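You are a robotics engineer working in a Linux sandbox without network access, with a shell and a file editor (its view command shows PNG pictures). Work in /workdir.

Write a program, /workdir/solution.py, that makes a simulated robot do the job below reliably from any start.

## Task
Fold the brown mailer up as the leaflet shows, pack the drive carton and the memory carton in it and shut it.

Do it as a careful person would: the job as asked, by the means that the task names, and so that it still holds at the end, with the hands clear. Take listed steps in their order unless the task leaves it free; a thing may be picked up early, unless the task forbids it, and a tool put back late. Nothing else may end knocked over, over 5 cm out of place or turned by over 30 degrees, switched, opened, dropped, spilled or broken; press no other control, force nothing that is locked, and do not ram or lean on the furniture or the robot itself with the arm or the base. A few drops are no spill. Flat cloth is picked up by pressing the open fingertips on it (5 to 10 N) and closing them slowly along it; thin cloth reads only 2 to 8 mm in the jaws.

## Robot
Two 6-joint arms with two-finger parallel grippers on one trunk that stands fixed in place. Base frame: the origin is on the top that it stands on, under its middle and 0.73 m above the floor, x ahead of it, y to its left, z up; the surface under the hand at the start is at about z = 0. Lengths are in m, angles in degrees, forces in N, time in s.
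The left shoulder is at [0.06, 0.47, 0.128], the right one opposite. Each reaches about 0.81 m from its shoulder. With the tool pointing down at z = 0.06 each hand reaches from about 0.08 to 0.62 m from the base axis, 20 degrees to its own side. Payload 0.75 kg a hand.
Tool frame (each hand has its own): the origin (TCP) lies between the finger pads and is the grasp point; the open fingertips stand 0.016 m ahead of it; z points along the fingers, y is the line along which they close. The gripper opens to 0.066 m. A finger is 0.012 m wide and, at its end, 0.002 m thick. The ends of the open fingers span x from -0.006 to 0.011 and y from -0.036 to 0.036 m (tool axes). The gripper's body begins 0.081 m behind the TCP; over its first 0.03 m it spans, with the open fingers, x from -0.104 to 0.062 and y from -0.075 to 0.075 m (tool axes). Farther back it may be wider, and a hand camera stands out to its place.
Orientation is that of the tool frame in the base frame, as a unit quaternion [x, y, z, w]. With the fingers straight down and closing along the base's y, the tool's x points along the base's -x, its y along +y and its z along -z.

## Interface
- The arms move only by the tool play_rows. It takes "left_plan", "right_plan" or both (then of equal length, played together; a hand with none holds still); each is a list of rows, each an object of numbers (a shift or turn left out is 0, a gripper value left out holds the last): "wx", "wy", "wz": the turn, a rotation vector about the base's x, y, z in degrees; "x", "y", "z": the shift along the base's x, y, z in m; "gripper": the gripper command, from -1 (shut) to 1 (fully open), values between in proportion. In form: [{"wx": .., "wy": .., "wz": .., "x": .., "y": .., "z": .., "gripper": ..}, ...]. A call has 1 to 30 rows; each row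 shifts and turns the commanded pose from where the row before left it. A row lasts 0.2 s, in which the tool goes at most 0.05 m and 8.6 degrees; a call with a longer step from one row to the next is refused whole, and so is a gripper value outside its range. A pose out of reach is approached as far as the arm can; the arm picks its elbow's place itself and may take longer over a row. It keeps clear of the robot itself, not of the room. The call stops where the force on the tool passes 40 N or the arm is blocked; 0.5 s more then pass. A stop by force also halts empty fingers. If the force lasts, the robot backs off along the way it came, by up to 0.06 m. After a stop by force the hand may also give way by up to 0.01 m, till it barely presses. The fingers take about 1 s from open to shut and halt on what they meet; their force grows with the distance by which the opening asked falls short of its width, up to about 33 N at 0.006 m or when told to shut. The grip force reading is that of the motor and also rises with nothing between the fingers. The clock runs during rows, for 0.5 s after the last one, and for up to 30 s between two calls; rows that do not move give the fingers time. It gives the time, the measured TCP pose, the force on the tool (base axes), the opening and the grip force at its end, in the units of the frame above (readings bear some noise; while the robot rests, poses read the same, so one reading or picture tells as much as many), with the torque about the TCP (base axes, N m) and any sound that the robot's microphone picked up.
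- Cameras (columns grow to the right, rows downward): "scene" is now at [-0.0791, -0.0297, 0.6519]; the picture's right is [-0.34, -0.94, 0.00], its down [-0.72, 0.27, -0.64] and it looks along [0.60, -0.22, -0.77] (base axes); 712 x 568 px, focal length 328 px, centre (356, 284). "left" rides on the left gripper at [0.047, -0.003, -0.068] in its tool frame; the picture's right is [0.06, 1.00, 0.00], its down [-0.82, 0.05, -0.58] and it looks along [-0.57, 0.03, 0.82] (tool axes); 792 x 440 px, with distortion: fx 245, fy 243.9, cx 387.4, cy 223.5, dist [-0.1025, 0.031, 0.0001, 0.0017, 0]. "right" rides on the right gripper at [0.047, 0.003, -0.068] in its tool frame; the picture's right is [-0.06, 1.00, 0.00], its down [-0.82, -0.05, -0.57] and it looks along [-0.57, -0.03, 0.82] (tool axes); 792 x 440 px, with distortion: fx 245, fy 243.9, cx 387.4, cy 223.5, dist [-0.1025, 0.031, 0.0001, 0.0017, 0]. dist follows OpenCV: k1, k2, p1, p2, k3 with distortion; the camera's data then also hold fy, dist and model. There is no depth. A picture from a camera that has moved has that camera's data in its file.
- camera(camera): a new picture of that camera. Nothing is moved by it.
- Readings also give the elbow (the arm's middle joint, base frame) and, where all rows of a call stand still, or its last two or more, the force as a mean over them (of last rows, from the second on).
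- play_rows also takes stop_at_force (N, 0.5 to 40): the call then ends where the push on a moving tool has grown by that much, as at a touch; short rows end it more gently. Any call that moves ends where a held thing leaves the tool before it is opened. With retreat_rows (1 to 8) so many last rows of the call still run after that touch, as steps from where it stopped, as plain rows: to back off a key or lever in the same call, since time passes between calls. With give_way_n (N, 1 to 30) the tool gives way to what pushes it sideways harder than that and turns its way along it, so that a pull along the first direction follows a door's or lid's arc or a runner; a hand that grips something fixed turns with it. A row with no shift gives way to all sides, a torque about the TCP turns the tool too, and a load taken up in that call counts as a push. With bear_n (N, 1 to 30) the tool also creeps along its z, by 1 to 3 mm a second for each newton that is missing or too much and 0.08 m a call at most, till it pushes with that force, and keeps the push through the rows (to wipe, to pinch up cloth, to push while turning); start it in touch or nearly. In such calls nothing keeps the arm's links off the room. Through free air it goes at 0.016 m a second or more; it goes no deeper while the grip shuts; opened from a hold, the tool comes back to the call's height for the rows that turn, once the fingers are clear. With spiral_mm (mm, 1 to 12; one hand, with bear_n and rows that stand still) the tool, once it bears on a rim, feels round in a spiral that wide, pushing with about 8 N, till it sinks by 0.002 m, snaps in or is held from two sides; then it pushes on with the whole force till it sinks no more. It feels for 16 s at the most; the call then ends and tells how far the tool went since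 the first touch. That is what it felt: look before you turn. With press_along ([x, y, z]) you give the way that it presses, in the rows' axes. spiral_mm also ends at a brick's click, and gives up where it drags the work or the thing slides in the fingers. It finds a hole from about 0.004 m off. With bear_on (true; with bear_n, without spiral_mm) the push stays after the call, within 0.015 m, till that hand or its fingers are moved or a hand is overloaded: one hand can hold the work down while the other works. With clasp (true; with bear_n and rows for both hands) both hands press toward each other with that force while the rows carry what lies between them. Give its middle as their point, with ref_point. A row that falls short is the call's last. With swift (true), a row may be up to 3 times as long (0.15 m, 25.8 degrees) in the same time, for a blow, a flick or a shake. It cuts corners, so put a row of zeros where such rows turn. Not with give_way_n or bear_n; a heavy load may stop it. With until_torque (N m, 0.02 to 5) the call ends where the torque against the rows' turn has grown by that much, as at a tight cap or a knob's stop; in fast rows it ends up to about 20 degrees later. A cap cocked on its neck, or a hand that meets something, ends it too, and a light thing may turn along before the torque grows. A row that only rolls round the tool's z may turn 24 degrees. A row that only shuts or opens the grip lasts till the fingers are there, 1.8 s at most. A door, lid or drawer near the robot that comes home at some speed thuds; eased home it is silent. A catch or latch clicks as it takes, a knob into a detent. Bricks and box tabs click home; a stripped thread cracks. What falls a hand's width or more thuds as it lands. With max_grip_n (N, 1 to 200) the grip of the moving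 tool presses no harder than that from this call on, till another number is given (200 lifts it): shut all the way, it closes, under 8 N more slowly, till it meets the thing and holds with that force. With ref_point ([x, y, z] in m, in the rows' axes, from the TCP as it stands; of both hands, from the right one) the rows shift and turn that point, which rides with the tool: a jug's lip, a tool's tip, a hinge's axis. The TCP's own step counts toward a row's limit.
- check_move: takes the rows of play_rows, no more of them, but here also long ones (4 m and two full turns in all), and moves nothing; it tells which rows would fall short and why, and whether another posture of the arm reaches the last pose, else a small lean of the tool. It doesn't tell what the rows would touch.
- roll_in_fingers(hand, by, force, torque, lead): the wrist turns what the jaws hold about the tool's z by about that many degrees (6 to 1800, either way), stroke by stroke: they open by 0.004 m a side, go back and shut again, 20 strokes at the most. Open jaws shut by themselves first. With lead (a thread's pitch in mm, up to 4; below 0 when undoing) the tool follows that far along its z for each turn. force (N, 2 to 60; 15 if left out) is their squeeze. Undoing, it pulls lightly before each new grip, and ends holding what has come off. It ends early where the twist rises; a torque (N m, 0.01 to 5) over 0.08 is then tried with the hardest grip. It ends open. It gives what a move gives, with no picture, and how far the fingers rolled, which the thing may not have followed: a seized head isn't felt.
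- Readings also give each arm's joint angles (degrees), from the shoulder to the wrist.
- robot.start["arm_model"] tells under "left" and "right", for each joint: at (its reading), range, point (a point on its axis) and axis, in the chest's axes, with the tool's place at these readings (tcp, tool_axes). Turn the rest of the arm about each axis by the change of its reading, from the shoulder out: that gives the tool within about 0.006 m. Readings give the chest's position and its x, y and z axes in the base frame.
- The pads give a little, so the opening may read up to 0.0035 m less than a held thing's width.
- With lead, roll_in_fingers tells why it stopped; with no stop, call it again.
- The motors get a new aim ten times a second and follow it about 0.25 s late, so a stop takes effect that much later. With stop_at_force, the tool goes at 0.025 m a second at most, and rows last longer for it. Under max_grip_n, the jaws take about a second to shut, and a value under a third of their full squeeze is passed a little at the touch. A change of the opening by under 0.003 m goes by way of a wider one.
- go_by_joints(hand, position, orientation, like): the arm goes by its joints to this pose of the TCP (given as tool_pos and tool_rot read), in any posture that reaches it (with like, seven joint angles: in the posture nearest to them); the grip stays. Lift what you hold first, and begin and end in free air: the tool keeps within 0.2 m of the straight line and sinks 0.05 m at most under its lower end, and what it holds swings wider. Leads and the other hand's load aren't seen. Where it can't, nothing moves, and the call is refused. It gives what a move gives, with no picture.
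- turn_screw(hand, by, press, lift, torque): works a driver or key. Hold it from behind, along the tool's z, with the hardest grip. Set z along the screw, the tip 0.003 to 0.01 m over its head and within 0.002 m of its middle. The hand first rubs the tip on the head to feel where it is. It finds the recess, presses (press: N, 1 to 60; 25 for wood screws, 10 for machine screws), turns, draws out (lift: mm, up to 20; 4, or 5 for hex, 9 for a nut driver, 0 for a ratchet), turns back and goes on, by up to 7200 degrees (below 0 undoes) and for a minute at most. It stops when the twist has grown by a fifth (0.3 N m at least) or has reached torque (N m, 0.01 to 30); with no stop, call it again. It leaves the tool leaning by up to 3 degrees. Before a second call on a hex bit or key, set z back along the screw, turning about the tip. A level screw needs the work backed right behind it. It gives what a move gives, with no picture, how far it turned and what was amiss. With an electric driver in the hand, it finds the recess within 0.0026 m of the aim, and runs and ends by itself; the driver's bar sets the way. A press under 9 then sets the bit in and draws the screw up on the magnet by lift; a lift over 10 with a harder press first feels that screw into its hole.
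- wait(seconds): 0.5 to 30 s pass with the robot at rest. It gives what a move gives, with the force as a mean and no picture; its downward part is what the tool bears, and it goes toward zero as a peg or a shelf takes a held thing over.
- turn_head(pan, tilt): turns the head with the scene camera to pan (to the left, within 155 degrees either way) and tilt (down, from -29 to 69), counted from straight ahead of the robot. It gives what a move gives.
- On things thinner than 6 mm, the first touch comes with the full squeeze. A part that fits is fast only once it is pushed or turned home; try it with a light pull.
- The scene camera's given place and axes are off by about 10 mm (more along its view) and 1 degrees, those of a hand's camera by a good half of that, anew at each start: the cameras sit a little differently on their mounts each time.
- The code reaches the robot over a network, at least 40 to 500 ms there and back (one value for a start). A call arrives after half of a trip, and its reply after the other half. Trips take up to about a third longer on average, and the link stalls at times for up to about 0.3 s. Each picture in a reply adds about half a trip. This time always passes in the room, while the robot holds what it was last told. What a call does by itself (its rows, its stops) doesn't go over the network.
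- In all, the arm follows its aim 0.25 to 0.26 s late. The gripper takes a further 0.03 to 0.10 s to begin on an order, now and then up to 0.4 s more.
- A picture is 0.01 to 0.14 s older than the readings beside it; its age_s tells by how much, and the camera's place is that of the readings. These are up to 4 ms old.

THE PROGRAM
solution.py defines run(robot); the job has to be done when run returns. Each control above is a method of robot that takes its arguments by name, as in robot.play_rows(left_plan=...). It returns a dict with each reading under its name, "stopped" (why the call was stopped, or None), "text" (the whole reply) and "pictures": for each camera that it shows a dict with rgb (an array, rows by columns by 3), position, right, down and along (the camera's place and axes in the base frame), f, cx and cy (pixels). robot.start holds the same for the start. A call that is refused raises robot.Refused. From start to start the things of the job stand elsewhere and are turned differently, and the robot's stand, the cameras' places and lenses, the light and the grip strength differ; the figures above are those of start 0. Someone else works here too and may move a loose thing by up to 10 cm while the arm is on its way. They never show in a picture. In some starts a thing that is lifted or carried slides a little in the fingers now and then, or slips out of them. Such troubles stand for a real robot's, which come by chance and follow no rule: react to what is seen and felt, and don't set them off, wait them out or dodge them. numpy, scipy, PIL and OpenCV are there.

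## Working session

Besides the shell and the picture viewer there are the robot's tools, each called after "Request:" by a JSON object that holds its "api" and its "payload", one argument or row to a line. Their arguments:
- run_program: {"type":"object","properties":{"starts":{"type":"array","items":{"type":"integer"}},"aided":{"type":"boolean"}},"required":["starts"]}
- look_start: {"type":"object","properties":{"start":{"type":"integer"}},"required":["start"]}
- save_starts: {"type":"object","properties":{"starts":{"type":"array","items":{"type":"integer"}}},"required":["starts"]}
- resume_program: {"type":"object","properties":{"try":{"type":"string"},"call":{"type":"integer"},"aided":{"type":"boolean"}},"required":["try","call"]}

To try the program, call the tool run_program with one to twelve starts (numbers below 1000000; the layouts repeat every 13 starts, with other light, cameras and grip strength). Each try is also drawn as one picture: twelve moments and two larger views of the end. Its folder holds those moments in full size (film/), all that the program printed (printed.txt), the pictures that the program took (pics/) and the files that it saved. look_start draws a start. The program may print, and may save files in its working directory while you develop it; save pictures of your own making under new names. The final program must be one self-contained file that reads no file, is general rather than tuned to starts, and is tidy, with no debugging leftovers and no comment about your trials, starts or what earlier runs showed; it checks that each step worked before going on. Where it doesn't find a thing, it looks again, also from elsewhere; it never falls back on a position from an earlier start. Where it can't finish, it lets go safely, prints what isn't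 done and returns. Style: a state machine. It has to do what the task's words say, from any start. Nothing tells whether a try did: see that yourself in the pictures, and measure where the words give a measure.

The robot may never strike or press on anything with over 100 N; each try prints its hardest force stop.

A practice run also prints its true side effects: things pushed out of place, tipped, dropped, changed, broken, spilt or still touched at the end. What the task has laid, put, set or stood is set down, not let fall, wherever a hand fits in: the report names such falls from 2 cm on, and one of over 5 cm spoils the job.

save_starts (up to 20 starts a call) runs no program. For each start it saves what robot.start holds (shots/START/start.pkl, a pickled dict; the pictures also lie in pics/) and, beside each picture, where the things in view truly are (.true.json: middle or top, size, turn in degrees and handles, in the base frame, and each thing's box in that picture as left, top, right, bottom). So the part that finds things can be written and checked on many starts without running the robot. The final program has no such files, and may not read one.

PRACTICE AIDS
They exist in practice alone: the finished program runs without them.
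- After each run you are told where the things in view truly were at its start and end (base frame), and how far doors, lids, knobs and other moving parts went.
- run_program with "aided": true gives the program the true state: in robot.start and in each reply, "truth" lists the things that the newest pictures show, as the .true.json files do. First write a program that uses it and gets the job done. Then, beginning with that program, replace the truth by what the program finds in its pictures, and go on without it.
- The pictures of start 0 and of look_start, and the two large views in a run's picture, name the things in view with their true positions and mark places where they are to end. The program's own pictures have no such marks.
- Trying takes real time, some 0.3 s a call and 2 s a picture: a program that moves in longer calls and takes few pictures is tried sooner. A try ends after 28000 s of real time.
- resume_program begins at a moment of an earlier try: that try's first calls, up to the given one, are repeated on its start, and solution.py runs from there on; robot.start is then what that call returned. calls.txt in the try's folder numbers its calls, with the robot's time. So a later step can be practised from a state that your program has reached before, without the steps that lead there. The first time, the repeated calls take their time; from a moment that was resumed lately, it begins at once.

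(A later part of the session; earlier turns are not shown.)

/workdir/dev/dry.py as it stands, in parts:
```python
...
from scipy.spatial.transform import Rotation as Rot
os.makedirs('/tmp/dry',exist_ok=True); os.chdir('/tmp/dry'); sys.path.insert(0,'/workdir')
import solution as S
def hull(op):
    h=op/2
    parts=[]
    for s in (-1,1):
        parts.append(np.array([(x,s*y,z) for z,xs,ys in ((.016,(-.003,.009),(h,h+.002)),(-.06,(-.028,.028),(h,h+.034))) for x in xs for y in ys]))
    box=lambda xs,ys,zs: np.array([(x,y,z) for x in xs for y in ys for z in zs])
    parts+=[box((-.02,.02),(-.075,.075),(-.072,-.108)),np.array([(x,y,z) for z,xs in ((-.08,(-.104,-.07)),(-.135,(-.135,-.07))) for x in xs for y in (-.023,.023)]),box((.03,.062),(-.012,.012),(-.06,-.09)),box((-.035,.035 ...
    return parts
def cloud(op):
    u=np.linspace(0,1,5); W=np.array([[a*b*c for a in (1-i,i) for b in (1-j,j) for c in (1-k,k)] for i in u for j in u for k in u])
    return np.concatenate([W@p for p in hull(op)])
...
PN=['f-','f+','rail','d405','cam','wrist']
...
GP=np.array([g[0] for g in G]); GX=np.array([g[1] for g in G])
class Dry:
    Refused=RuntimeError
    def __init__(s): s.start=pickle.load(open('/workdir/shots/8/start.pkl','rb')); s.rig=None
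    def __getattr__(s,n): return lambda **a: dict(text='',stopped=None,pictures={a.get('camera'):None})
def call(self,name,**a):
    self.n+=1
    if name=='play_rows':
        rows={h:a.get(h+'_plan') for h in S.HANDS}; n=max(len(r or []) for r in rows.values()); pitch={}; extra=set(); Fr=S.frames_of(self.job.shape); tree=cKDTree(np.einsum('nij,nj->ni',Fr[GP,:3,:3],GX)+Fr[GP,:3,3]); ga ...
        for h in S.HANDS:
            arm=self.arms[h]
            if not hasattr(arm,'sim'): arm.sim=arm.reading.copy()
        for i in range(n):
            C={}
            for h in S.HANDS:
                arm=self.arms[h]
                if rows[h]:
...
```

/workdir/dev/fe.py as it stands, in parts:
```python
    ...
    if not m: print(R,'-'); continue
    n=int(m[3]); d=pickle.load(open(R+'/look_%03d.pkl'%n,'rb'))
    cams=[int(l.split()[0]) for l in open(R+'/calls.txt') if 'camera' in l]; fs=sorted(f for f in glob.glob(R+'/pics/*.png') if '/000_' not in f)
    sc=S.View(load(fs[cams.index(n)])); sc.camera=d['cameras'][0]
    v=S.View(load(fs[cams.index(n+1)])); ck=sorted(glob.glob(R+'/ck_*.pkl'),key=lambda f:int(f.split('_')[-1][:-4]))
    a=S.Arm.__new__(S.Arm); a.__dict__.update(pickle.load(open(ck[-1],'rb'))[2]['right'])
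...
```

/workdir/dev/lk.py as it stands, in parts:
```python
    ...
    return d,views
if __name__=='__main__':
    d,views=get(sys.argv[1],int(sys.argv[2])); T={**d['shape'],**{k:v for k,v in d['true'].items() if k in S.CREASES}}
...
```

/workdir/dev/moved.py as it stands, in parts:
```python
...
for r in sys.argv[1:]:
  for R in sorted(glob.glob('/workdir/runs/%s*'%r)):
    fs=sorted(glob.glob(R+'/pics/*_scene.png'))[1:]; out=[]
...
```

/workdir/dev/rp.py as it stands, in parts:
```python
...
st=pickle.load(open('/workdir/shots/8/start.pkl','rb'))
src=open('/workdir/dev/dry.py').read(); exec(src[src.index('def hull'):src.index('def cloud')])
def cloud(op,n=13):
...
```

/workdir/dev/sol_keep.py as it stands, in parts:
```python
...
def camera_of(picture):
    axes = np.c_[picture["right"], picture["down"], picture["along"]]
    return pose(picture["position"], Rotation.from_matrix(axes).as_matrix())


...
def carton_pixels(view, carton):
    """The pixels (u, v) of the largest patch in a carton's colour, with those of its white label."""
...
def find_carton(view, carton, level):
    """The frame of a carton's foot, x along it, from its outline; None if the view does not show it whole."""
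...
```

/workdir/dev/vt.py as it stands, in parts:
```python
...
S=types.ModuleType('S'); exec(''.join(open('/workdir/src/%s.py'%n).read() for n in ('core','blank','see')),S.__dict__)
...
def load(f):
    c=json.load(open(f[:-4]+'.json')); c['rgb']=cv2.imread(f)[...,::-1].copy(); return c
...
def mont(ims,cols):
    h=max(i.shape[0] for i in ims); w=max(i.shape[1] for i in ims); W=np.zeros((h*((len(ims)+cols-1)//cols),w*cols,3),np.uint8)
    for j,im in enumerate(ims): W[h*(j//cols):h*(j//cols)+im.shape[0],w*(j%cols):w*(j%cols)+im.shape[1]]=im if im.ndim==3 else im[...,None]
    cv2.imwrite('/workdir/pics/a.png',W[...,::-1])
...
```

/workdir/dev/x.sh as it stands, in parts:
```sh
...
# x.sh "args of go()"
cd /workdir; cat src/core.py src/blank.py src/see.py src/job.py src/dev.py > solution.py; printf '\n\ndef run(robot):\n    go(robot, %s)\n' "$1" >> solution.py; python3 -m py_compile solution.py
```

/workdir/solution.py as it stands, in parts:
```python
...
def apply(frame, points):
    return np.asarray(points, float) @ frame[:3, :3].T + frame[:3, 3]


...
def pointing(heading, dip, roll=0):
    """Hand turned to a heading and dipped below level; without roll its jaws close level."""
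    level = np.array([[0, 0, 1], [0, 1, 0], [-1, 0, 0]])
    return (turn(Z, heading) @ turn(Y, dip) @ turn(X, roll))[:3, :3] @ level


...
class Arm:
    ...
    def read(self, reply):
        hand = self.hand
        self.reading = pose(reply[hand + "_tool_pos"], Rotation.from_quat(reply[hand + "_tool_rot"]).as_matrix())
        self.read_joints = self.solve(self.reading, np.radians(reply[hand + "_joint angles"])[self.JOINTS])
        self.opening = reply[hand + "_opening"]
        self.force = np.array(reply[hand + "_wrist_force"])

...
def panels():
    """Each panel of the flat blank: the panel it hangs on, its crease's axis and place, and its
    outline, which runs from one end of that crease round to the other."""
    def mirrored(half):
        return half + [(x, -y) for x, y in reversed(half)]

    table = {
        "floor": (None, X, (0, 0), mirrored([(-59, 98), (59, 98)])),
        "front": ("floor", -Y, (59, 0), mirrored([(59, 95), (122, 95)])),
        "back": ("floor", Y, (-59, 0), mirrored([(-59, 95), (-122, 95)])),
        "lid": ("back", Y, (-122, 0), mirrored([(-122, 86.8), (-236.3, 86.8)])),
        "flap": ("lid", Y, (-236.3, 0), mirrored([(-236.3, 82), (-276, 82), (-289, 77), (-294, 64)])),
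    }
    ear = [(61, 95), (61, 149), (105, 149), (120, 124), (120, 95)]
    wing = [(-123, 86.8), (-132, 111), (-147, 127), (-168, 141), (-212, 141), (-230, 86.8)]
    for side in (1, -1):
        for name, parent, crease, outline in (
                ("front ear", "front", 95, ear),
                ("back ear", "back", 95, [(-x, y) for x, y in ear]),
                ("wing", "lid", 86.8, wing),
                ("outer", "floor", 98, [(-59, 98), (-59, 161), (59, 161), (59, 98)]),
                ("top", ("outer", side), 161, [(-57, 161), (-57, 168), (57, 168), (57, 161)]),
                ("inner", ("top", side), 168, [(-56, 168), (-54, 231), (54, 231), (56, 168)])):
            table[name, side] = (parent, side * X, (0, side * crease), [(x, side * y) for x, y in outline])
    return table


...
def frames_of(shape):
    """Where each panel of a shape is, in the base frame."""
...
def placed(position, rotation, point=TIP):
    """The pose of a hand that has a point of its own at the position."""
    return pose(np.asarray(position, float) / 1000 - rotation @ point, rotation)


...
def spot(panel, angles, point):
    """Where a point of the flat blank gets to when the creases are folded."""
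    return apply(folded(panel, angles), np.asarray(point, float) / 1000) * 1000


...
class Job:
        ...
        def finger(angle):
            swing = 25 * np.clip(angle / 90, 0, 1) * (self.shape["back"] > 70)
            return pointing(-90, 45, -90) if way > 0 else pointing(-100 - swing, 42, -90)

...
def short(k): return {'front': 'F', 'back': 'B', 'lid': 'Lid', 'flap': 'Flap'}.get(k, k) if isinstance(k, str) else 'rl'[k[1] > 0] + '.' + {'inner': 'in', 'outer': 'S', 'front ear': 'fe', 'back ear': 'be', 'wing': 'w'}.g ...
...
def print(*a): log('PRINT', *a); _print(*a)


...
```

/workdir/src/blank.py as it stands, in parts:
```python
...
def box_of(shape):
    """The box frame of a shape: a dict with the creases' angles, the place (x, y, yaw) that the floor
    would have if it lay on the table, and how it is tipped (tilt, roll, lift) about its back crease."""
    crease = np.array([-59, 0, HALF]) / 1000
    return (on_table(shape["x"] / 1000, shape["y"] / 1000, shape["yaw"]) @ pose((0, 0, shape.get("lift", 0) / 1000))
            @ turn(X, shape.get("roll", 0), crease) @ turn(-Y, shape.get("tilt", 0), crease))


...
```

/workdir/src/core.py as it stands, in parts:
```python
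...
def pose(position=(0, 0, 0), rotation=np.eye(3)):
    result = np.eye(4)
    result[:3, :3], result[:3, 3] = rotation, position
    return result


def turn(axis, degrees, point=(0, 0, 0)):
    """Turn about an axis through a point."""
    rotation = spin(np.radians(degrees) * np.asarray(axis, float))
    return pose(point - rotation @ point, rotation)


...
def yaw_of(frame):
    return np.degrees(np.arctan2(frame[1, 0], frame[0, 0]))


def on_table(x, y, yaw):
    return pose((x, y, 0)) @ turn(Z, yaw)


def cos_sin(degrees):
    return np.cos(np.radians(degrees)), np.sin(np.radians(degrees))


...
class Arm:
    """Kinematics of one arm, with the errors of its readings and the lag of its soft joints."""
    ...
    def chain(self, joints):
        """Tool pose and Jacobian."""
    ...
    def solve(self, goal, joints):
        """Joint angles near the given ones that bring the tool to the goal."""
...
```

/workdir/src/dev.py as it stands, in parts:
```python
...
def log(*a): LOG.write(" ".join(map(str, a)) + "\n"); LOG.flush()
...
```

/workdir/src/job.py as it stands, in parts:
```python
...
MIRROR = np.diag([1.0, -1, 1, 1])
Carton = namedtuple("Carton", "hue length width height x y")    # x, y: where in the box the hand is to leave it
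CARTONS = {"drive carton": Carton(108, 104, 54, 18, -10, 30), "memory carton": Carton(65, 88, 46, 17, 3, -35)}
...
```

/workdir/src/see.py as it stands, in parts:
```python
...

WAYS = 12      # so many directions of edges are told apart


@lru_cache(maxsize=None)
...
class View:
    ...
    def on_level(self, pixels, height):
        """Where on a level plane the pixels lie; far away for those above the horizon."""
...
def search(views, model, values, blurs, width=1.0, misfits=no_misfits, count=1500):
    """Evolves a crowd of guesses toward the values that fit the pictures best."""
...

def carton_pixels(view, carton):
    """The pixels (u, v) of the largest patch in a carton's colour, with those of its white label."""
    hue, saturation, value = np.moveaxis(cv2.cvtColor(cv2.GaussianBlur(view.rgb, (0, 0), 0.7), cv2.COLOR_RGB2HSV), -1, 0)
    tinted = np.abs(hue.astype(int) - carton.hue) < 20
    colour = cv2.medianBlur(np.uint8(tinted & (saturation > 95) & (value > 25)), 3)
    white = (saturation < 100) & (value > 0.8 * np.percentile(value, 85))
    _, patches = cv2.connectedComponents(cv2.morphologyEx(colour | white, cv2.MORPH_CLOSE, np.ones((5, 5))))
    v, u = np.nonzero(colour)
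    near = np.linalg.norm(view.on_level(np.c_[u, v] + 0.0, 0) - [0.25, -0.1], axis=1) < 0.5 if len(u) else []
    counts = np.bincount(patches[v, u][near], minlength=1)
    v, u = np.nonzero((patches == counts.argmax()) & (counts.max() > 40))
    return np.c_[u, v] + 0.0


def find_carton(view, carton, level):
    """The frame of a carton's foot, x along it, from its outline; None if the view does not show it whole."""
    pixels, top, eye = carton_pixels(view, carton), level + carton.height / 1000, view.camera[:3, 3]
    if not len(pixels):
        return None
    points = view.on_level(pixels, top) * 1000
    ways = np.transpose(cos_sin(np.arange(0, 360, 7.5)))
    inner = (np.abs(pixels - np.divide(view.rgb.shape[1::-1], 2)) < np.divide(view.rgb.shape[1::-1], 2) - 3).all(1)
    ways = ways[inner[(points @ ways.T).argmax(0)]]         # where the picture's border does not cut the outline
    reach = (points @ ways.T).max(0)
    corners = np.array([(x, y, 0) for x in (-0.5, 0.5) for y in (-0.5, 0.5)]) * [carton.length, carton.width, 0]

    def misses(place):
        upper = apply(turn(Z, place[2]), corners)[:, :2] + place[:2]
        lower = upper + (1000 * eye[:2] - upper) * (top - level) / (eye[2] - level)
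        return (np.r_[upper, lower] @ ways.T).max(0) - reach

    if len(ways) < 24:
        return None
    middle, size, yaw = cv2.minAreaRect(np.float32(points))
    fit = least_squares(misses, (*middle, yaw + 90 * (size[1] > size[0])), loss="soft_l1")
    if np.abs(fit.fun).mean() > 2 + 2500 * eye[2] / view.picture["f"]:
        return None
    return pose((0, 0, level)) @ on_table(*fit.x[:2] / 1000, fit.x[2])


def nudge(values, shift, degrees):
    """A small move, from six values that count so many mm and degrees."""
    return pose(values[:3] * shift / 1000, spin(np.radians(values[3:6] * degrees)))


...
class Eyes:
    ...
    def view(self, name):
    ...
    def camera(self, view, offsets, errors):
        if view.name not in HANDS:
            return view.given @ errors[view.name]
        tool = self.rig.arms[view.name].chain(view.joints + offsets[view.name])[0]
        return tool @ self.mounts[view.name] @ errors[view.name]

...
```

```bash
cd /workdir; cat > dev/wingc.py <<'E'
import sys,numpy as np,cv2
sys.path.insert(0,'/workdir'); import os; os.chdir('/tmp/dry')
import solution as S
from scipy.spatial import cKDTree
src=open('/workdir/dev/dry.py').read(); exec(src[src.index('def hull'):src.index('class Dry')])
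def scan(finger,tip,angles,B=84,more=''):
    shape=dict(x=0,y=0,yaw=0,back=B); Fr=S.frames_of(shape); names=list(S.PANELS); 
    P=np.einsum('nij,nj->ni',Fr[GP,:3,:3],GX)+Fr[GP,:3,3]
    for a in angles:
        C=S.apply(S.placed(tip(a,B),finger(a)),cloud(0)); out=[]
        for pan in (('wing',1),'lid'):
            t=cKDTree(P[GP==names.index(pan)]); inv=np.linalg.inv(Fr[names.index(pan)])
            for k in (1,2,3,4):
                c=C[125*k:125*k+125] if k>1 else C[:250]; d,j=t.query(c); i=d.argmin()
                if d[i]<.02: out.append('%s/%s d%.0f %s n%.0f..%.0f'%(PN[k],S.short(pan),d[i]*1e3,(c[i]*1e3).round().astype(int),*(S.apply(inv,c)[:,2]*1e3)[[S.apply(inv,c)[:,2].argmin(),S.apply(inv,c)[:,2].argmax()]]))
        print(a,np.round(tip(a,B)).astype(int),*out)
tip=lambda a,B:S.spot(('back ear',1),{'back':B,('back ear',1):a},(-96,133,-3))
if __name__=='__main__':
    scan(lambda a:S.pointing(-100-25*np.clip(a/90,0,1),42,-90),tip,(-25,0,15,30,45,60,75,90,105,120,140,155))
E
python3 dev/wingc.py; ls runs/099_start58/pics | sed -n '95,125p' | grep png | tr '\n' ' '
```

```text
-25 [-83 128  36] f+/l.w d17 [-65 150  94] n-29..28 rail/l.w d3 [-77 142 151] n-21..31
0 [-67 133  38] rail/l.w d10 [-72 149 152] n-5..47
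15 [-57 133  39] rail/l.w d13 [-70 152 153] n6..67
30 [-48 130  40] rail/l.w d19 [-59 150 154] n17..86
45 [-39 125  41]
60 [-32 118  42]
75 [-28 109  42]
90 [-25  99  42]
105 [-25  90  42]
120 [-28  80  42]
140 [-35  69  41] cam/l.w d16 [-56 142 101] n15..63
155 [-43  62  40] cam/l.w d6 [-63 136 100] n7..56 f+/Lid d19 [-47  75  61] n16..95
216_scene.png 222_scene.png 226_scene.png 234_scene.png 240_scene.png 244_scene.png 253_scene.png 257_scene.png 263_scene.png 267_scene.png 276_scene.png 280_scene.png 283_scene.png 292_scene.png 298_scene.png 
```

```bash
cd /workdir; cat > dev/cp.py <<'E'
import sys; sys.path.insert(0,'/workdir/dev')
from vt import *
from collections import namedtuple
C=namedtuple("C","hue length width height"); CS={'d':C(108,104,54,18),'m':C(65,88,46,17)}
class V(S.View):
    def __init__(s,p): s.picture,s.rgb=p,p['rgb']; s.camera=S.camera_of(p)
def pic(run,call):
    R=sorted(glob.glob('/workdir/runs/%s*'%run))[0]; cams=[int(l.split()[0]) for l in open(R+'/calls.txt') if 'camera' in l]; fs=sorted(f for f in glob.glob(R+'/pics/*.png') if '/000_' not in f)
    fs=fs[len(fs)-len(cams):]; return fs[cams.index(call)]
if __name__=='__main__':
    ims=[]
    for a in sys.argv[1:]:
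        run,call,c=a.split(':'); f=pic(run,int(call)); v=V(load(f)); px=S.carton_pixels(v,CS[c]).astype(int); im=v.rgb.copy(); m=np.zeros(im.shape[:2],np.uint8); m[px[:,1],px[:,0]]=1
        cv2.drawContours(im,cv2.findContours(m,cv2.RETR_LIST,cv2.CHAIN_APPROX_NONE)[0],-1,(255,0,0),1); ims.append(im[:440,100:700]); p=S.find_carton(v,CS[c],.004); print(f,None if p is None else (p[:2,3]*1e3,S.yaw_of(p)))
    mont(ims,2)
E
grep -E "^22[0-9] " runs/099_start59/calls.txt | tr '\n' ';'; echo; sed -n 225,262p runs/099_start64/calls.txt | grep camera | tr '\n' ';';  awk '/== stow/{f=1} f&&/search|fetch\+11|PRINT/' runs/099_start64/log.txt | sed -E 's/  */ /g' | head -12 | cut -c1-120
```

```text
220 461.5 s camera;221 462.9 s camera;222 465.6 s play_rows;223 466.5 s play_rows;224 466.6 s camera;225 468.0 s play_rows;226 468.9 s play_rows;227 469.8 s play_rows;228 469.9 s camera;229 471.2 s play_rows;
228 483.3 s camera;229 484.4 s camera;235 494.8 s camera;237 496.9 s camera;238 498.2 s camera;240 501.3 s camera;245 509.0 s camera;248 512.0 s camera;253 521.2 s camera;255 523.6 s camera;256 524.9 s camera;258 527.9 s camera;PRINT stow: the drive carton does not lie in the box
239 mv search+5 R[ 13 -321 190] e[-1 2 0] F[-9 -4 -6] o59.9
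244 mv fetch+11 R[ 18 33 136] e[1 2 2] F[ 2 1 -6] o66.0
247 mv fetch+11 R[19 26 74] e[2 0 0] F[ -5 -10 -3] o66.0
PRINT fetch: the drive carton has been moved
257 mv search+5 R[ 14 -323 190] e[0 1 0] F[-9 -3 -7] o66.0
262 mv fetch+11 R[ 17 36 140] e[0 3 6] F[ 0 1 -6] o66.0
265 mv fetch+11 R[17 28 77] e[0 1 3] F[ -6 -15 -3] o66.0
PRINT fetch: the drive carton has been moved
275 mv search+5 R[ 13 -323 192] e[-1 1 2] F[-7 -3 -6] o66.0
280 mv fetch+11 R[ 18 29 129] e[ 1 -3 -5] F[-3 -4 -7] o66.0
282 mv fetch+11 R[16 31 74] e[0 0 0] F[ 8 16 3] o66.0
```

```bash
cd /workdir; python3 dev/cp.py 099_start59:224:m 099_start59:228:m 099_start64:245:d 099_start64:248:d
```

```text
/workdir/runs/099_start59/pics/248_right.png (array([ 299.1, -434.8]), np.float64(41.26097106484881))
/workdir/runs/099_start59/pics/252_right.png None
/workdir/runs/099_start64/pics/268_right.png (array([246.6,  30.9]), np.float64(1.8826664310309198))
/workdir/runs/099_start64/pics/271_right.png None
```

View /workdir/pics/a.png

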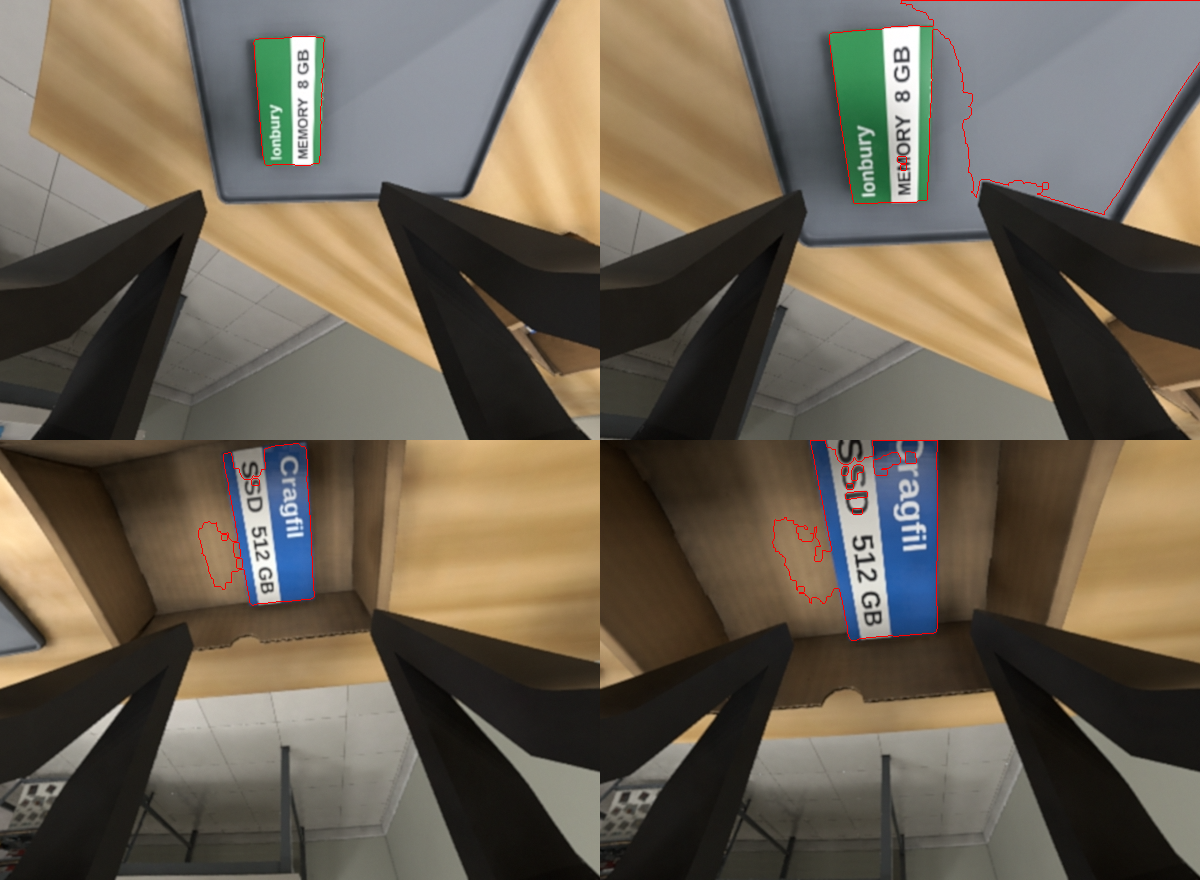

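```bash
cd /workdir; for d in runs/09[89]*; do awk -v n=$(basename $d | sed 's/_start/\//') '{gsub(/  +/," "); gsub(/\[ /,"[")} /== stow/{c++} c==1&&/look stow\+7/{x0=$6} c==1&&/mv stow\+1[01]/{a=$0; sub(/.*R\[/,"[",a); sub(/ e\[.*\] F/," F",a); sub(/ o.*/,"",a); o=o" "a} c==1&&/carton dri/{k=$4" "$5" "$7} c==1&&/look stow\+15/{print n,o,"box",x0,$6,"carton",k; exit}' $d/log.txt; done
```

```text
098/46  [14 30 18] F[2 3 5] [-6 29 7] F[9 15 7] box (264 (252 carton [-5 29 -1
098/48  [13 30 17] F[1 1 4] [-4 30 9] F[11 17 9] box (264 (250 carton [-5 32 1
098/49  [15 30 17] F[2 5 5] [-5 29 8] F[9 20 10] box (262 (251 carton [-5 29 0
098/50  [15 30 16] F[-12 -28 -3] [-5 28 8] F[12 21 10] box (262 (246 carton [-2 28 1
098/51  [14 30 18] F[2 5 6] [-6 30 7] F[10 15 9] box (262 (248 carton [-6 29 1
098/52  [14 29 17] F[1 5 5] [-6 29 6] F[10 17 7] box (267 (256 carton [-5 29 1
098/53  [15 29 16] F[2 5 6] [-6 29 8] F[10 15 11] box (262 (252 carton [-5 27 -2
098/56  [14 30 18] F[0 3 6] [-3 28 7] F[9 16 9] box (263 (250 carton [-5 27 1
098/67  [15 29 16] F[0 -1 1] [-7 28 6] F[9 18 6] box (266 (249 carton [-5 27 1
099/53  [13 30 16] F[-9 -21 0] [-4 30 10] F[9 14 9] box (265 (250 carton [-4 34 4
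099/55  [15 27 10] F[5 11 17] [0 27 9] F[12 17 18] box (274 (242 carton [1 25 -1
099/57  [15 30 16] F[-9 -20 -1] [-3 28 12] F[10 10 11] box (261 (249 carton [-6 29 0
099/58  [16 29 19] F[-6 -6 8] [-2 25 5] F[16 15 12] box (245 (220 carton [-6 26 0
099/59  [13 30 15] F[1 4 -5] [-9 29 8] F[8 18 5] box (265 (247 carton [-5 29 -2
099/60  [14 29 16] F[1 3 4] [-4 30 11] F[10 17 10] box (262 (248 carton [-6 29 0
099/61  [13 31 16] F[-8 -22 0] [-5 29 8] F[10 18 9] box (261 (250 carton [-6 31 1
099/62  [13 30 16] F[2 4 6] [-4 29 10] F[9 17 10] box (265 (253 carton [-6 29 0
099/63  [13 30 16] F[-12 -27 -2] [-1 27 7] F[13 21 9] box (265 (254 carton [-5 28 1
099/64  [15 29 12] F[-8 -15 4] [-1 27 12] F[10 14 15] box (262 (245 carton [3 29 -2
```

```bash
cd /workdir; cp src/see.py dev/see_099.py; python3 - <<'E'
p='src/see.py'; s=open(p).read()
a=s.index('def carton_pixels'); b=s.index('def find_carton')
s=s[:a]+'''def carton_pixels(view, carton):
    """The pixels (u, v) of the largest patch in a carton's colour, on both sides of its white label."""
    hue, saturation, value = np.moveaxis(cv2.cvtColor(cv2.GaussianBlur(view.rgb, (0, 0), 0.7), cv2.COLOR_RGB2HSV), -1, 0)
    colour = cv2.medianBlur(np.uint8((np.abs(hue.astype(int) - carton.hue) < 20) & (saturation > 95) & (value > 25)), 3)
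    v, u = np.nonzero(colour)
    pixels = np.c_[u, v] + 0.0
    if not len(pixels):
        return pixels
    _, patches, sizes, _ = cv2.connectedComponentsWithStats(colour)
    patch, spots = patches[v, u], view.on_level(pixels, 0.02)
    counts = np.bincount(patch[np.linalg.norm(spots - [0.25, -0.1], axis=1) < 0.5], minlength=1)
    if counts.max() < 40:
        return pixels[:0]
    middle, size, yaw = cv2.minAreaRect(np.float32(spots[patch == counts.argmax()]))
    along, across = np.abs((spots - middle) @ turn(Z, yaw + 90 * (size[1] > size[0]))[:2, :2]).T
    within = (along < carton.length / 1000 - max(size) / 2 + 0.02) & (across < carton.width / 1000 - min(size) / 2 + 0.02)
    return pixels[within & (sizes[patch, cv2.CC_STAT_AREA] > counts.max() / 100)]


'''+s[b:]
open(p,'w').write(s)
E
cat > dev/cv.py <<'E'
"""old vs new carton finder on the hand pictures of fetch/stow and on scene pictures"""
import sys; sys.path.insert(0,'/workdir/dev')
from cp import *
import re
O=types.ModuleType('O'); exec(''.join(open(f).read() for f in ('/workdir/src/core.py','/workdir/src/blank.py','/workdir/dev/see_099.py')),O.__dict__)
res=[]
for r in sys.argv[1:]:
  for R in sorted(glob.glob('/workdir/runs/%s*'%r)):
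    C=[(int(l.split()[0])) for l in open(R+'/calls.txt') if 'camera' in l]; fs=sorted(f for f in glob.glob(R+'/pics/*.png') if '/000_' not in f); fs=fs[len(fs)-len(C):]
    L=open(R+'/log.txt').read(); a=re.search(r'(\d+) == fetch',L); b=re.search(r'(\d+) == fold_wings',L)
    if not a: continue
    todo=[(fs[0],'s')]+[(f,'h') for c,f in zip(C,fs) if int(a[1])<c<(int(b[1]) if b else int(a[1])+70) and 'right' in f]
    for f,k in todo:
        v=V(load(f))
        for c in 'dm':
            o,n=O.find_carton(v,CS[c],.004),S.find_carton(v,CS[c],.004)
            if o is None and n is None: continue
            d=None if o is None or n is None else np.r_[(n-o)[:2,3]*1e3,(S.yaw_of(n)-S.yaw_of(o)+90)%180-90]
            res.append((k,o is None,n is None,d,f[14:],c))
for k in 'sh':
    r=[x for x in res if x[0]==k]; D=np.array([x[3] for x in r if x[3] is not None]); print(k,len(r),'old none',sum(x[1] for x in r),'new none',sum(x[2] for x in r),'diff pct 50/90/100',*np.percentile(np.abs(D),[50,90,100],axis=0))
    for x in r:
        if x[2] or x[3] is not None and np.abs(x[3]).max()>(4 if k=='h' else 12): print('  ',x[4],x[5],x[3])
E
python3 dev/cv.py 093 095 097 098 099 | cut -c1-150 | head -40
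```

```text
s 90 old none 0 new none 24 diff pct 50/90/100 [0.2 0.2 0. ] [1.1 0.8 1. ] [5.6 2.7 7.5]
   093_start15/pics/006_scene.png m None
   093_start19/pics/006_scene.png m None
   093_start21/pics/006_scene.png m None
   093_start25/pics/006_scene.png m None
   093_start29/pics/006_scene.png d None
   093_start29/pics/006_scene.png m None
   095_start32/pics/006_scene.png m None
   095_start38/pics/006_scene.png d None
   095_start38/pics/006_scene.png m None
   095_start41/pics/006_scene.png d None
   095_start41/pics/006_scene.png m None
   097_start42/pics/006_scene.png m None
   097_start45/pics/006_scene.png m None
   097_start47/pics/006_scene.png d None
   097_start47/pics/006_scene.png m None
   097_start54/pics/006_scene.png d None
   097_start54/pics/006_scene.png m None
   098_start52/pics/006_scene.png m None
   098_start67/pics/006_scene.png m None
   099_start55/pics/006_scene.png m None
   099_start58/pics/006_scene.png m None
   099_start60/pics/006_scene.png d None
   099_start60/pics/006_scene.png m None
   099_start64/pics/006_scene.png m None
h 400 old none 13 new none 90 diff pct 50/90/100 [0. 0. 0.] [0.7 0.8 1.3] [18.3 13.3 87.7]
   093_start13/pics/315_right.png m None
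   093_start14/pics/240_right.png d None
   093_start15/pics/314_right.png d None
   093_start15/pics/332_right.png d None
   093_start15/pics/354_right.png d None
   093_start15/pics/361_right.png m None
   093_start15/pics/363_right.png m None
   093_start15/pics/377_right.png m None
   093_start17/pics/224_right.png d None
   093_start20/pics/317_right.png d None
   093_start20/pics/349_right.png d [  0.2   6.5 -10.2]
   093_start20/pics/349_right.png m None
   093_start21/pics/288_right.png m None
   093_start22/pics/238_right.png m None
```

```bash
cd /workdir; cat > dev/cq.py <<'E'
import sys; sys.path.insert(0,'/workdir/dev')
from cp import *
ims=[]
for a in sys.argv[1:]:
    f,c=a.split(':'); f=glob.glob('/workdir/runs/%s*/pics/%s*.png'%tuple(f.split('/')))[0]; v=V(load(f)); px=S.carton_pixels(v,CS[c]).astype(int); im=v.rgb.copy(); m=np.zeros(im.shape[:2],np.uint8); m[px[:,1],px[:,0]]=1
    u,w=(px.min(0)+px.max(0))//2; r=max(int((px.max(0)-px.min(0)).max()*.7),25); x0,y0=max(u-r,0),max(w-r,0); im=cv2.resize(im[y0:y0+2*r,x0:x0+2*r],(280,280),interpolation=cv2.INTER_CUBIC); m=cv2.resize(m[y0:y0+2*r,x0:x0+2*r],(280,280),interpolation=0)
    cv2.drawContours(im,cv2.findContours(m,cv2.RETR_LIST,cv2.CHAIN_APPROX_NONE)[0],-1,(255,0,0),1); ims.append(im)
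mont(ims,4)
E
python3 dev/cq.py 093_start15/006:m 093_start29/006:d 097_start47/006:m 099_start60/006:d 093_start13/315:m 093_start14/240:d 093_start15/314:d 093_start17/224:d 093_start20/317:d 093_start21/288:m 093_start22/238:m 093_start20/349:d
```

```text
(no output)
```

View /workdir/pics/a.png

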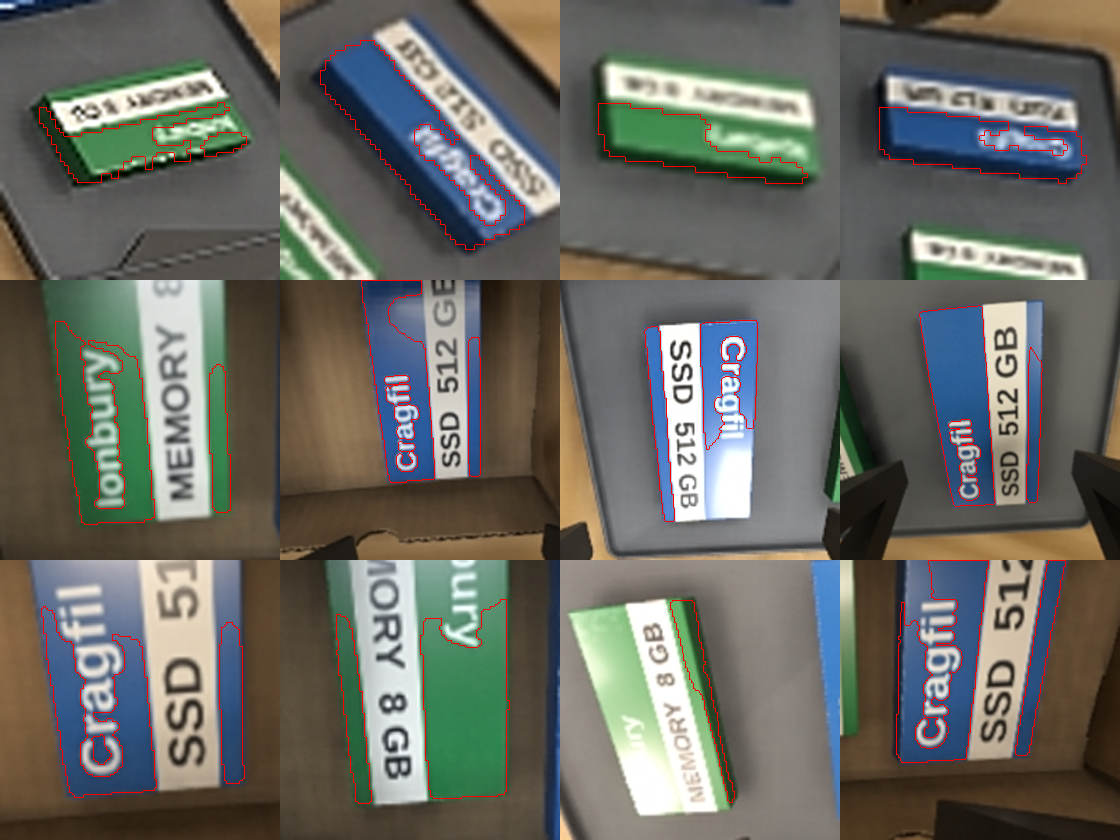

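```bash
cd /workdir; cp dev/see_099.py src/see.py; python3 - <<'E'
p='src/see.py'; s=open(p).read()
a=s.index('def carton_pixels'); b=s.index('def nudge')
s=s[:a]+'''def carton_patches(view, carton):
    """The pixels (u, v) of the largest patch in a carton's colour, with its white label and any glare on it.
    There is one patch for each idea of how bright these are."""
    hue, saturation, value = np.moveaxis(cv2.cvtColor(cv2.GaussianBlur(view.rgb, (0, 0), 0.7), cv2.COLOR_RGB2HSV), -1, 0)
    tinted = np.abs(hue.astype(int) - carton.hue) < 20
    colour = cv2.medianBlur(np.uint8(tinted & (saturation > 95) & (value > 25)), 3)
    v, u = np.nonzero(colour)
    if not len(u):
        return
    near = np.linalg.norm(view.on_level(np.c_[u, v] + 0.0, 0) - [0.25, -0.1], axis=1) < 0.5
    for brightness, pale in ((0.55, 55), (0.8, 55), (0.8, 100), (0.95, 80), (1.1, 80), (1.3, 80)):
        white = (value > min(brightness * np.percentile(value, 85), 235)) & (tinted | (saturation < pale))
        _, patches = cv2.connectedComponents(cv2.morphologyEx(colour | white, cv2.MORPH_CLOSE, np.ones((5, 5))))
        counts = np.bincount(patches[v, u][near], minlength=1)
        if counts.max() > 40:
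            yield np.argwhere(patches == counts.argmax())[:, ::-1] + 0.0


def fit_carton(view, carton, pixels):
    """How far (mm) the outline of a patch is from that of a carton lying flat, and that carton's x, y and yaw."""
    top, eye = SHELF + carton.height / 1000, view.camera[:3, 3]
    points = view.on_level(pixels, top) * 1000
    ways = np.transpose(cos_sin(np.arange(0, 360, 7.5)))
    inner = (np.abs(pixels - np.divide(view.rgb.shape[1::-1], 2)) < np.divide(view.rgb.shape[1::-1], 2) - 3).all(1)
    ways = ways[inner[(points @ ways.T).argmax(0)]]         # where the picture's border does not cut the outline
    reach = (points @ ways.T).max(0)
    corners = np.array([(x, y, 0) for x in (-0.5, 0.5) for y in (-0.5, 0.5)]) * [carton.length, carton.width, 0]

    def misses(place):
        upper = apply(turn(Z, place[2]), corners)[:, :2] + place[:2]
        lower = upper + (1000 * eye[:2] - upper) * (top - SHELF) / (eye[2] - SHELF)
        return (np.r_[upper, lower] @ ways.T).max(0) - reach

    if len(ways) < 24:
        return np.inf, None
    middle, size, yaw = cv2.minAreaRect(np.float32(points))
    fit = least_squares(misses, (*middle, yaw + 90 * (size[1] > size[0])), loss="soft_l1")
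    return np.abs(fit.fun).mean(), fit.x


def find_carton(view, carton):
    """The frame of a carton's foot, x along it; None if the view does not show it lying flat."""
    misfit, place = min((fit_carton(view, carton, pixels) for pixels in carton_patches(view, carton)),
                        key=lambda fit: fit[0], default=(np.inf, None))
    if misfit > 2 + 2500 * view.camera[2, 3] / view.picture["f"]:
        return None
    return pose(SHELF * Z) @ on_table(*place[:2] / 1000, place[2])


'''+s[b:]
s=s.replace('''WAYS = 12      # so many directions of edges are told apart
''','''WAYS = 12       # so many directions of edges are told apart
SHELF = 0.004   # the height of what a carton lies on, be it the tray or the mailer's floor
''')
open(p,'w').write(s)
E
cat > dev/cv.py <<'E'
"""carton finder on the hand pictures of fetch/stow (calibrated), against the logged truth"""
import sys; sys.path.insert(0,'/workdir/dev')
from cp import *
import re
O=types.ModuleType('O'); exec(''.join(open(f).read() for f in ('/workdir/src/core.py','/workdir/src/blank.py','/workdir/dev/see_099.py')),O.__dict__)
res=[]
for r in sys.argv[1:]:
  for R in sorted(glob.glob('/workdir/runs/%s*'%r)):
    C=[(int(l.split()[0])) for l in open(R+'/calls.txt') if 'camera' in l]; fs=sorted(f for f in glob.glob(R+'/pics/*.png') if '/000_' not in f); fs=fs[len(fs)-len(C):]
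    L=[re.sub(r' +',' ',l).replace('[ ','[') for l in open(R+'/log.txt')]; ck=sorted(glob.glob(R+'/ck_*.pkl'),key=lambda f:int(f.split('_')[-1][:-4])); _,_,arms,eyes=pickle.load(open(ck[-1],'rb'))
    arm=S.Arm.__new__(S.Arm); arm.__dict__.update(arms['right']); truth={}; cur='d'; q0=np.radians([60,20,100,0,60,60])
    def view(n):
        f=fs[C.index(n)]; v=V(load(f)); v.f=f[14:]
        if 'scene' in f: v.camera=v.camera@eyes['errors']['scene']; return v
        j=arm.solve(v.camera@np.linalg.inv(eyes['mounts']['right']),q0); v.camera=arm.chain(j+arm.offset)[0]@eyes['mounts']['right']@eyes['errors']['right']; return v
    for i,l in enumerate(L):
        w=l.split(); m=re.search(r'carton (\w)\w+ \[(.*)\]',l)
        if m: truth[m[1]]=np.array(m[2].split(),float); 
        if 'mv stow+5' in l or 'mv stow+6' in l: cur='d' if float(re.search(r' o([\d.]+)',l)[1])>48 else 'm'
        if re.search(r'look stow\+1[56]',l):
            n=int(w[0]); d=pickle.load(open(R+'/look_%03d.pkl'%n,'rb')); q0=d['joints']['right']; v=view(n+1); k='box'; c=cur
            fits=[S.fit_carton(v,CS[c],p) for p in S.carton_patches(v,CS[c])]; p=S.find_carton(v,CS[c]); e=None
            if p is not None and c in truth: b=np.linalg.inv(S.box_of(d['shape']))@p; e=np.r_[b[:2,3]*1e3-truth[c][:2],(S.yaw_of(b)-truth[c][3]+90)%180-90]
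            res.append((k,v.f,c,e,[f[0] for f in fits]))
        if 'mv fetch+11' in l or 'mv fetch+12' in l or l.startswith('0 == survey'):
            n=int(w[0])+1 if 'mv' in l else C[0]
            if n not in C: continue
            q0=np.radians([20,-10,70,0,100,20]); v=view(n); k='tray' if 'mv' in l else 'scene'
            for c in 'dm':
                o=O.find_carton(v,CS[c],.004); fits=[S.fit_carton(v,CS[c],p) for p in S.carton_patches(v,CS[c])]; p=S.find_carton(v,CS[c])
                if k=='tray' and (not fits or not any(f[1] is not None and np.hypot(*(f[1][:2]-S.apply(v.camera@np.linalg.inv(eyes['mounts']['right']),S.TIP)[:2]*1e3))<45 for f in fits)): continue
                res.append((k,v.f,c,None if p is None else np.zeros(3) if o is None else np.r_[(p-o)[:2,3]*1e3,(S.yaw_of(p)-S.yaw_of(o)+90)%180-90],[f[0] for f in fits]))
for k in ('scene','tray','box'):
    r=[x for x in res if x[0]==k]; D=np.array([x[3] for x in r if x[3] is not None]); M=np.array([x[4] for x in r if len(x[4])==6 ])
    print(k,len(r),'none',sum(x[3] is None for x in r),'mean',D.mean(0),'pct 50/90/100',*np.percentile(np.abs(D),[50,90,100],axis=0),'best misfit 50/90/100',np.percentile(M.min(1),[50,90,100]),'near best',(M<M.min(1)[:,None]+.3).mean(0).round(2).tolist())
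    for x in r:
        if x[3] is None or np.abs(x[3]).max()>(6 if k=='scene' else 3): print('  ',x[1],x[2],x[3],np.array(x[4]))
E
time python3 dev/cv.py 093 095 097 098 099 | cut -c1-250 | head -50
```

```text
scene 92 none 0 mean [ 0.6 -0.4  0. ] pct 50/90/100 [0. 0. 0.] [1.7 1.9 1.1] [ 8.9  5.4 12.6] best misfit 50/90/100 [3.5 5.  6.6] near best [0.24, 0.78, 0.78, 0.59, 0.51, 0.48]
   095_start38/pics/006_scene.png m [ 6.  -2.2  1.8] [ 2.6  5.5  5.5  5.7  6.5 11. ]
   095_start41/pics/006_scene.png m [ 8.9 -5.4 12.6] [ 2.8  5.9  5.9  6.8  7.  12.2]
   098_start52/pics/006_scene.png m [ 6.  -2.1 -5. ] [3.  5.9 5.9 6.6 7.7 8.3]
tray 223 none 1 mean [-0.   0.1  0. ] pct 50/90/100 [0. 0. 0.] [0. 0. 0.] [1.5 3.5 2. ] best misfit 50/90/100 [1.  1.6 6.4] near best [0.09, 0.94, 0.91, 0.86, 0.71, 0.61]
   093_start17/pics/224_right.png m None [21.9  6.4  6.4  6.4  6.4  6.4]
   099_start64/pics/268_right.png d [-1.5  3.5  2. ] [1.8 1.8 4.  1.8 1.8 1.8]
box 88 none 1 mean [-1.   1.  -1.4] pct 50/90/100 [1.8 0.8 0.9] [3.7 3.5 4.8] [18.2  5.9  9.1] best misfit 50/90/100 [0.5 2.2 4.1] near best [0.98, 0.38, 0.28, 0.16, 0.09, 0.06]
   093_start13/pics/315_right.png m [-2.8  5.1 -8. ] [2.3 2.7 2.7 4.6 4.  9.3]
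   093_start14/pics/266_right.png m [-3.6  0.3 -2.9] [ 0.8  0.9  0.9  9.  10.7 11.9]
   093_start17/pics/277_right.png m [-3.5  5.5 -6.3] [ 2.3  2.3  2.3  8.7  9.6 11.4]
   093_start19/pics/295_right.png m [-4.6  0.1 -0.8] [0.9 0.8 0.8 0.8 0.8 5. ]
   093_start20/pics/349_right.png m [-4.9  1.7 -1.4] [0.8 2.9 2.1 2.2 3.  6.5]
   093_start21/pics/288_right.png m [-3.5  3.  -2.2] [ 0.9  3.   3.   4.8  7.6 13.3]
   093_start22/pics/296_right.png m [-3.4  1.2 -1.1] [1.1 5.7 1.1 6.4 7.8 9.4]
   093_start25/pics/241_right.png d [-3.2 -0.  -0.4] [0.6 0.9 0.9 0.9 6.8 7. ]
   093_start25/pics/268_right.png m [-3.8  0.2  0. ] [ 0.5  0.5  0.5  5.3 10.9 19.2]
   095_start28/pics/311_right.png m [-0.3  4.8 -8.5] [ 2.7  6.9  6.9  7.9  9.4 22.5]
   095_start31/pics/267_right.png m [-1.   3.1 -3.1] [1.3 1.6 1.6 1.9 5.  4.8]
   095_start32/pics/275_right.png m [-3.3  1.2 -0.4] [ 0.5  3.8  3.8 10.  10.  10. ]
   095_start33/pics/255_right.png d [-3.5 -0.5 -0.3] [0.5 3.9 3.9 6.6 6.9 9.5]
   095_start33/pics/280_right.png m [-2.6  3.  -4. ] [ 1.8  4.6  4.6  5.7  4.4 10.9]
   095_start36/pics/289_right.png m [-3.   3.5 -1.5] [ 0.5 11.  11.  12.  13.7 14.9]
   095_start37/pics/282_right.png m [-2.7  5.9 -9.1] [ 3.1  4.3  4.3  3.1  4.2 10.2]
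   095_start38/pics/285_right.png m [-3.9  5.2 -7.3] [ 2.1  9.6  9.6 10.3 12.1 20.4]
   095_start39/pics/295_right.png m [-3.8  3.6 -5.1] [1.9 3.2 3.2 3.2 3.2 3.2]
   097_start43/pics/289_right.png m [-3.5  0.1 -1. ] [0.6 1.7 1.7 0.8 1.4 3.1]
   097_start44/pics/264_right.png m [-0.   3.2 -4.6] [1.6 1.6 1.6 2.3 2.9 2.9]
   097_start47/pics/286_right.png m [-3.1  0.9 -0.3] [ 0.8  3.5  3.5  2.4  6.1 15.8]
   098_start46/pics/275_right.png d [-3.5  0.3 -0. ] [0.6 0.9 0.9 3.5 3.5 7.3]
   098_start46/pics/310_right.png m [-3.3  0.2  0.9] [0.8 1.5 1.5 1.3 1.5 7.8]
   098_start48/pics/287_right.png m [-2.7  4.1 -8.2] [1.9 3.  3.  3.8 5.1 4.6]
   098_start49/pics/286_right.png m None [ 4.4  4.1  4.1  5.4  7.1 11.6]
   098_start50/pics/281_right.png m [-2.6  3.  -3.8] [ 0.9  0.9  0.9  8.4  9.2 11.6]
   098_start51/pics/265_right.png m [-3.2  1.4 -1.4] [ 0.5  0.6  0.6  3.2 10.  17.6]
   098_start52/pics/297_right.png m [-3.9  2.4 -4.5] [2.  3.3 3.3 2.8 5.5 5. ]
   098_start53/pics/299_right.png m [-3.3  2.7 -1.4] [1.1 1.3 1.3 3.4 2.9 2.5]
   099_start55/pics/256_right.png d [18.2  2.  -0.5] [0.4 0.4 0.4 0.7 0.7 0.6]
   099_start55/pics/298_right.png d [7.1 0.2 1.1] [0.3 0.9 8.2 0.7 1.4 1.1]
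   099_start57/pics/281_right.png m [ 0.6  5.  -8.5] [2.3 4.5 4.5 4.9 5.7 6.8]
   099_start58/pics/415_right.png d [11.7 -1.2 -1.6] [0.3 0.7 6.1 0.7 0.7 0.8]
   099_start61/pics/289_right.png m [-1.8  3.6 -8.6] [ 3.4  3.2  3.2  3.9  5.8 11.2]
   099_start62/pics/299_right.png m [-3.1 -0.1 -0.7] [ 0.6  0.6  0.6  9.6 11.1 18.6]
   099_start63/pics/275_right.png m [-3.5  0.5  2.1] [ 0.8  3.   3.   2.4  9.5 10.7]
real	3m48.984s
user	6m32.580s
sys	0m5.407s
```

```bash
cd /workdir; cat > dev/cq.py <<'E'
import sys; sys.path.insert(0,'/workdir/dev')
from cp import *
ims=[]
for a in sys.argv[1:]:
    f,c=a.split(':'); f=glob.glob('/workdir/runs/%s*/pics/%s*.png'%tuple(f.split('/')))[0]; v=V(load(f)); px=min(S.carton_patches(v,CS[c]),key=lambda p:S.fit_carton(v,CS[c],p)[0]).astype(int); im=v.rgb.copy(); m=np.zeros(im.shape[:2],np.uint8); m[px[:,1],px[:,0]]=1
    cv2.drawContours(im,cv2.findContours(m,cv2.RETR_LIST,cv2.CHAIN_APPROX_NONE)[0],-1,(255,0,0),1); ims.append(im[:260,200:600])
mont(ims,3)
E
python3 dev/cq.py 099_start55/256:d 099_start55/298:d 099_start58/415:d 098_start49/286:m 099_start61/289:m 093_start17/224:m; grep -E "look stow\+15|carton" runs/099_start55/log.txt | sed -E 's/  */ /g' | head -6
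```

```text
218 carton dri [ 5 29 85 0 1]
227 carton dri [ 1 25 12 -1 0]
227 look stow+15 fit 0.89 (242 0 y-2.2 t0 l0 r0) err [-17 -1 0] [0 0 0] B=84/91 Flap=18/0
PRINT stow: the drive carton does not lie in the box
258 carton dri [-12 27 84 -3 0]
268 carton dri [-3 27 12 -4 0]
```

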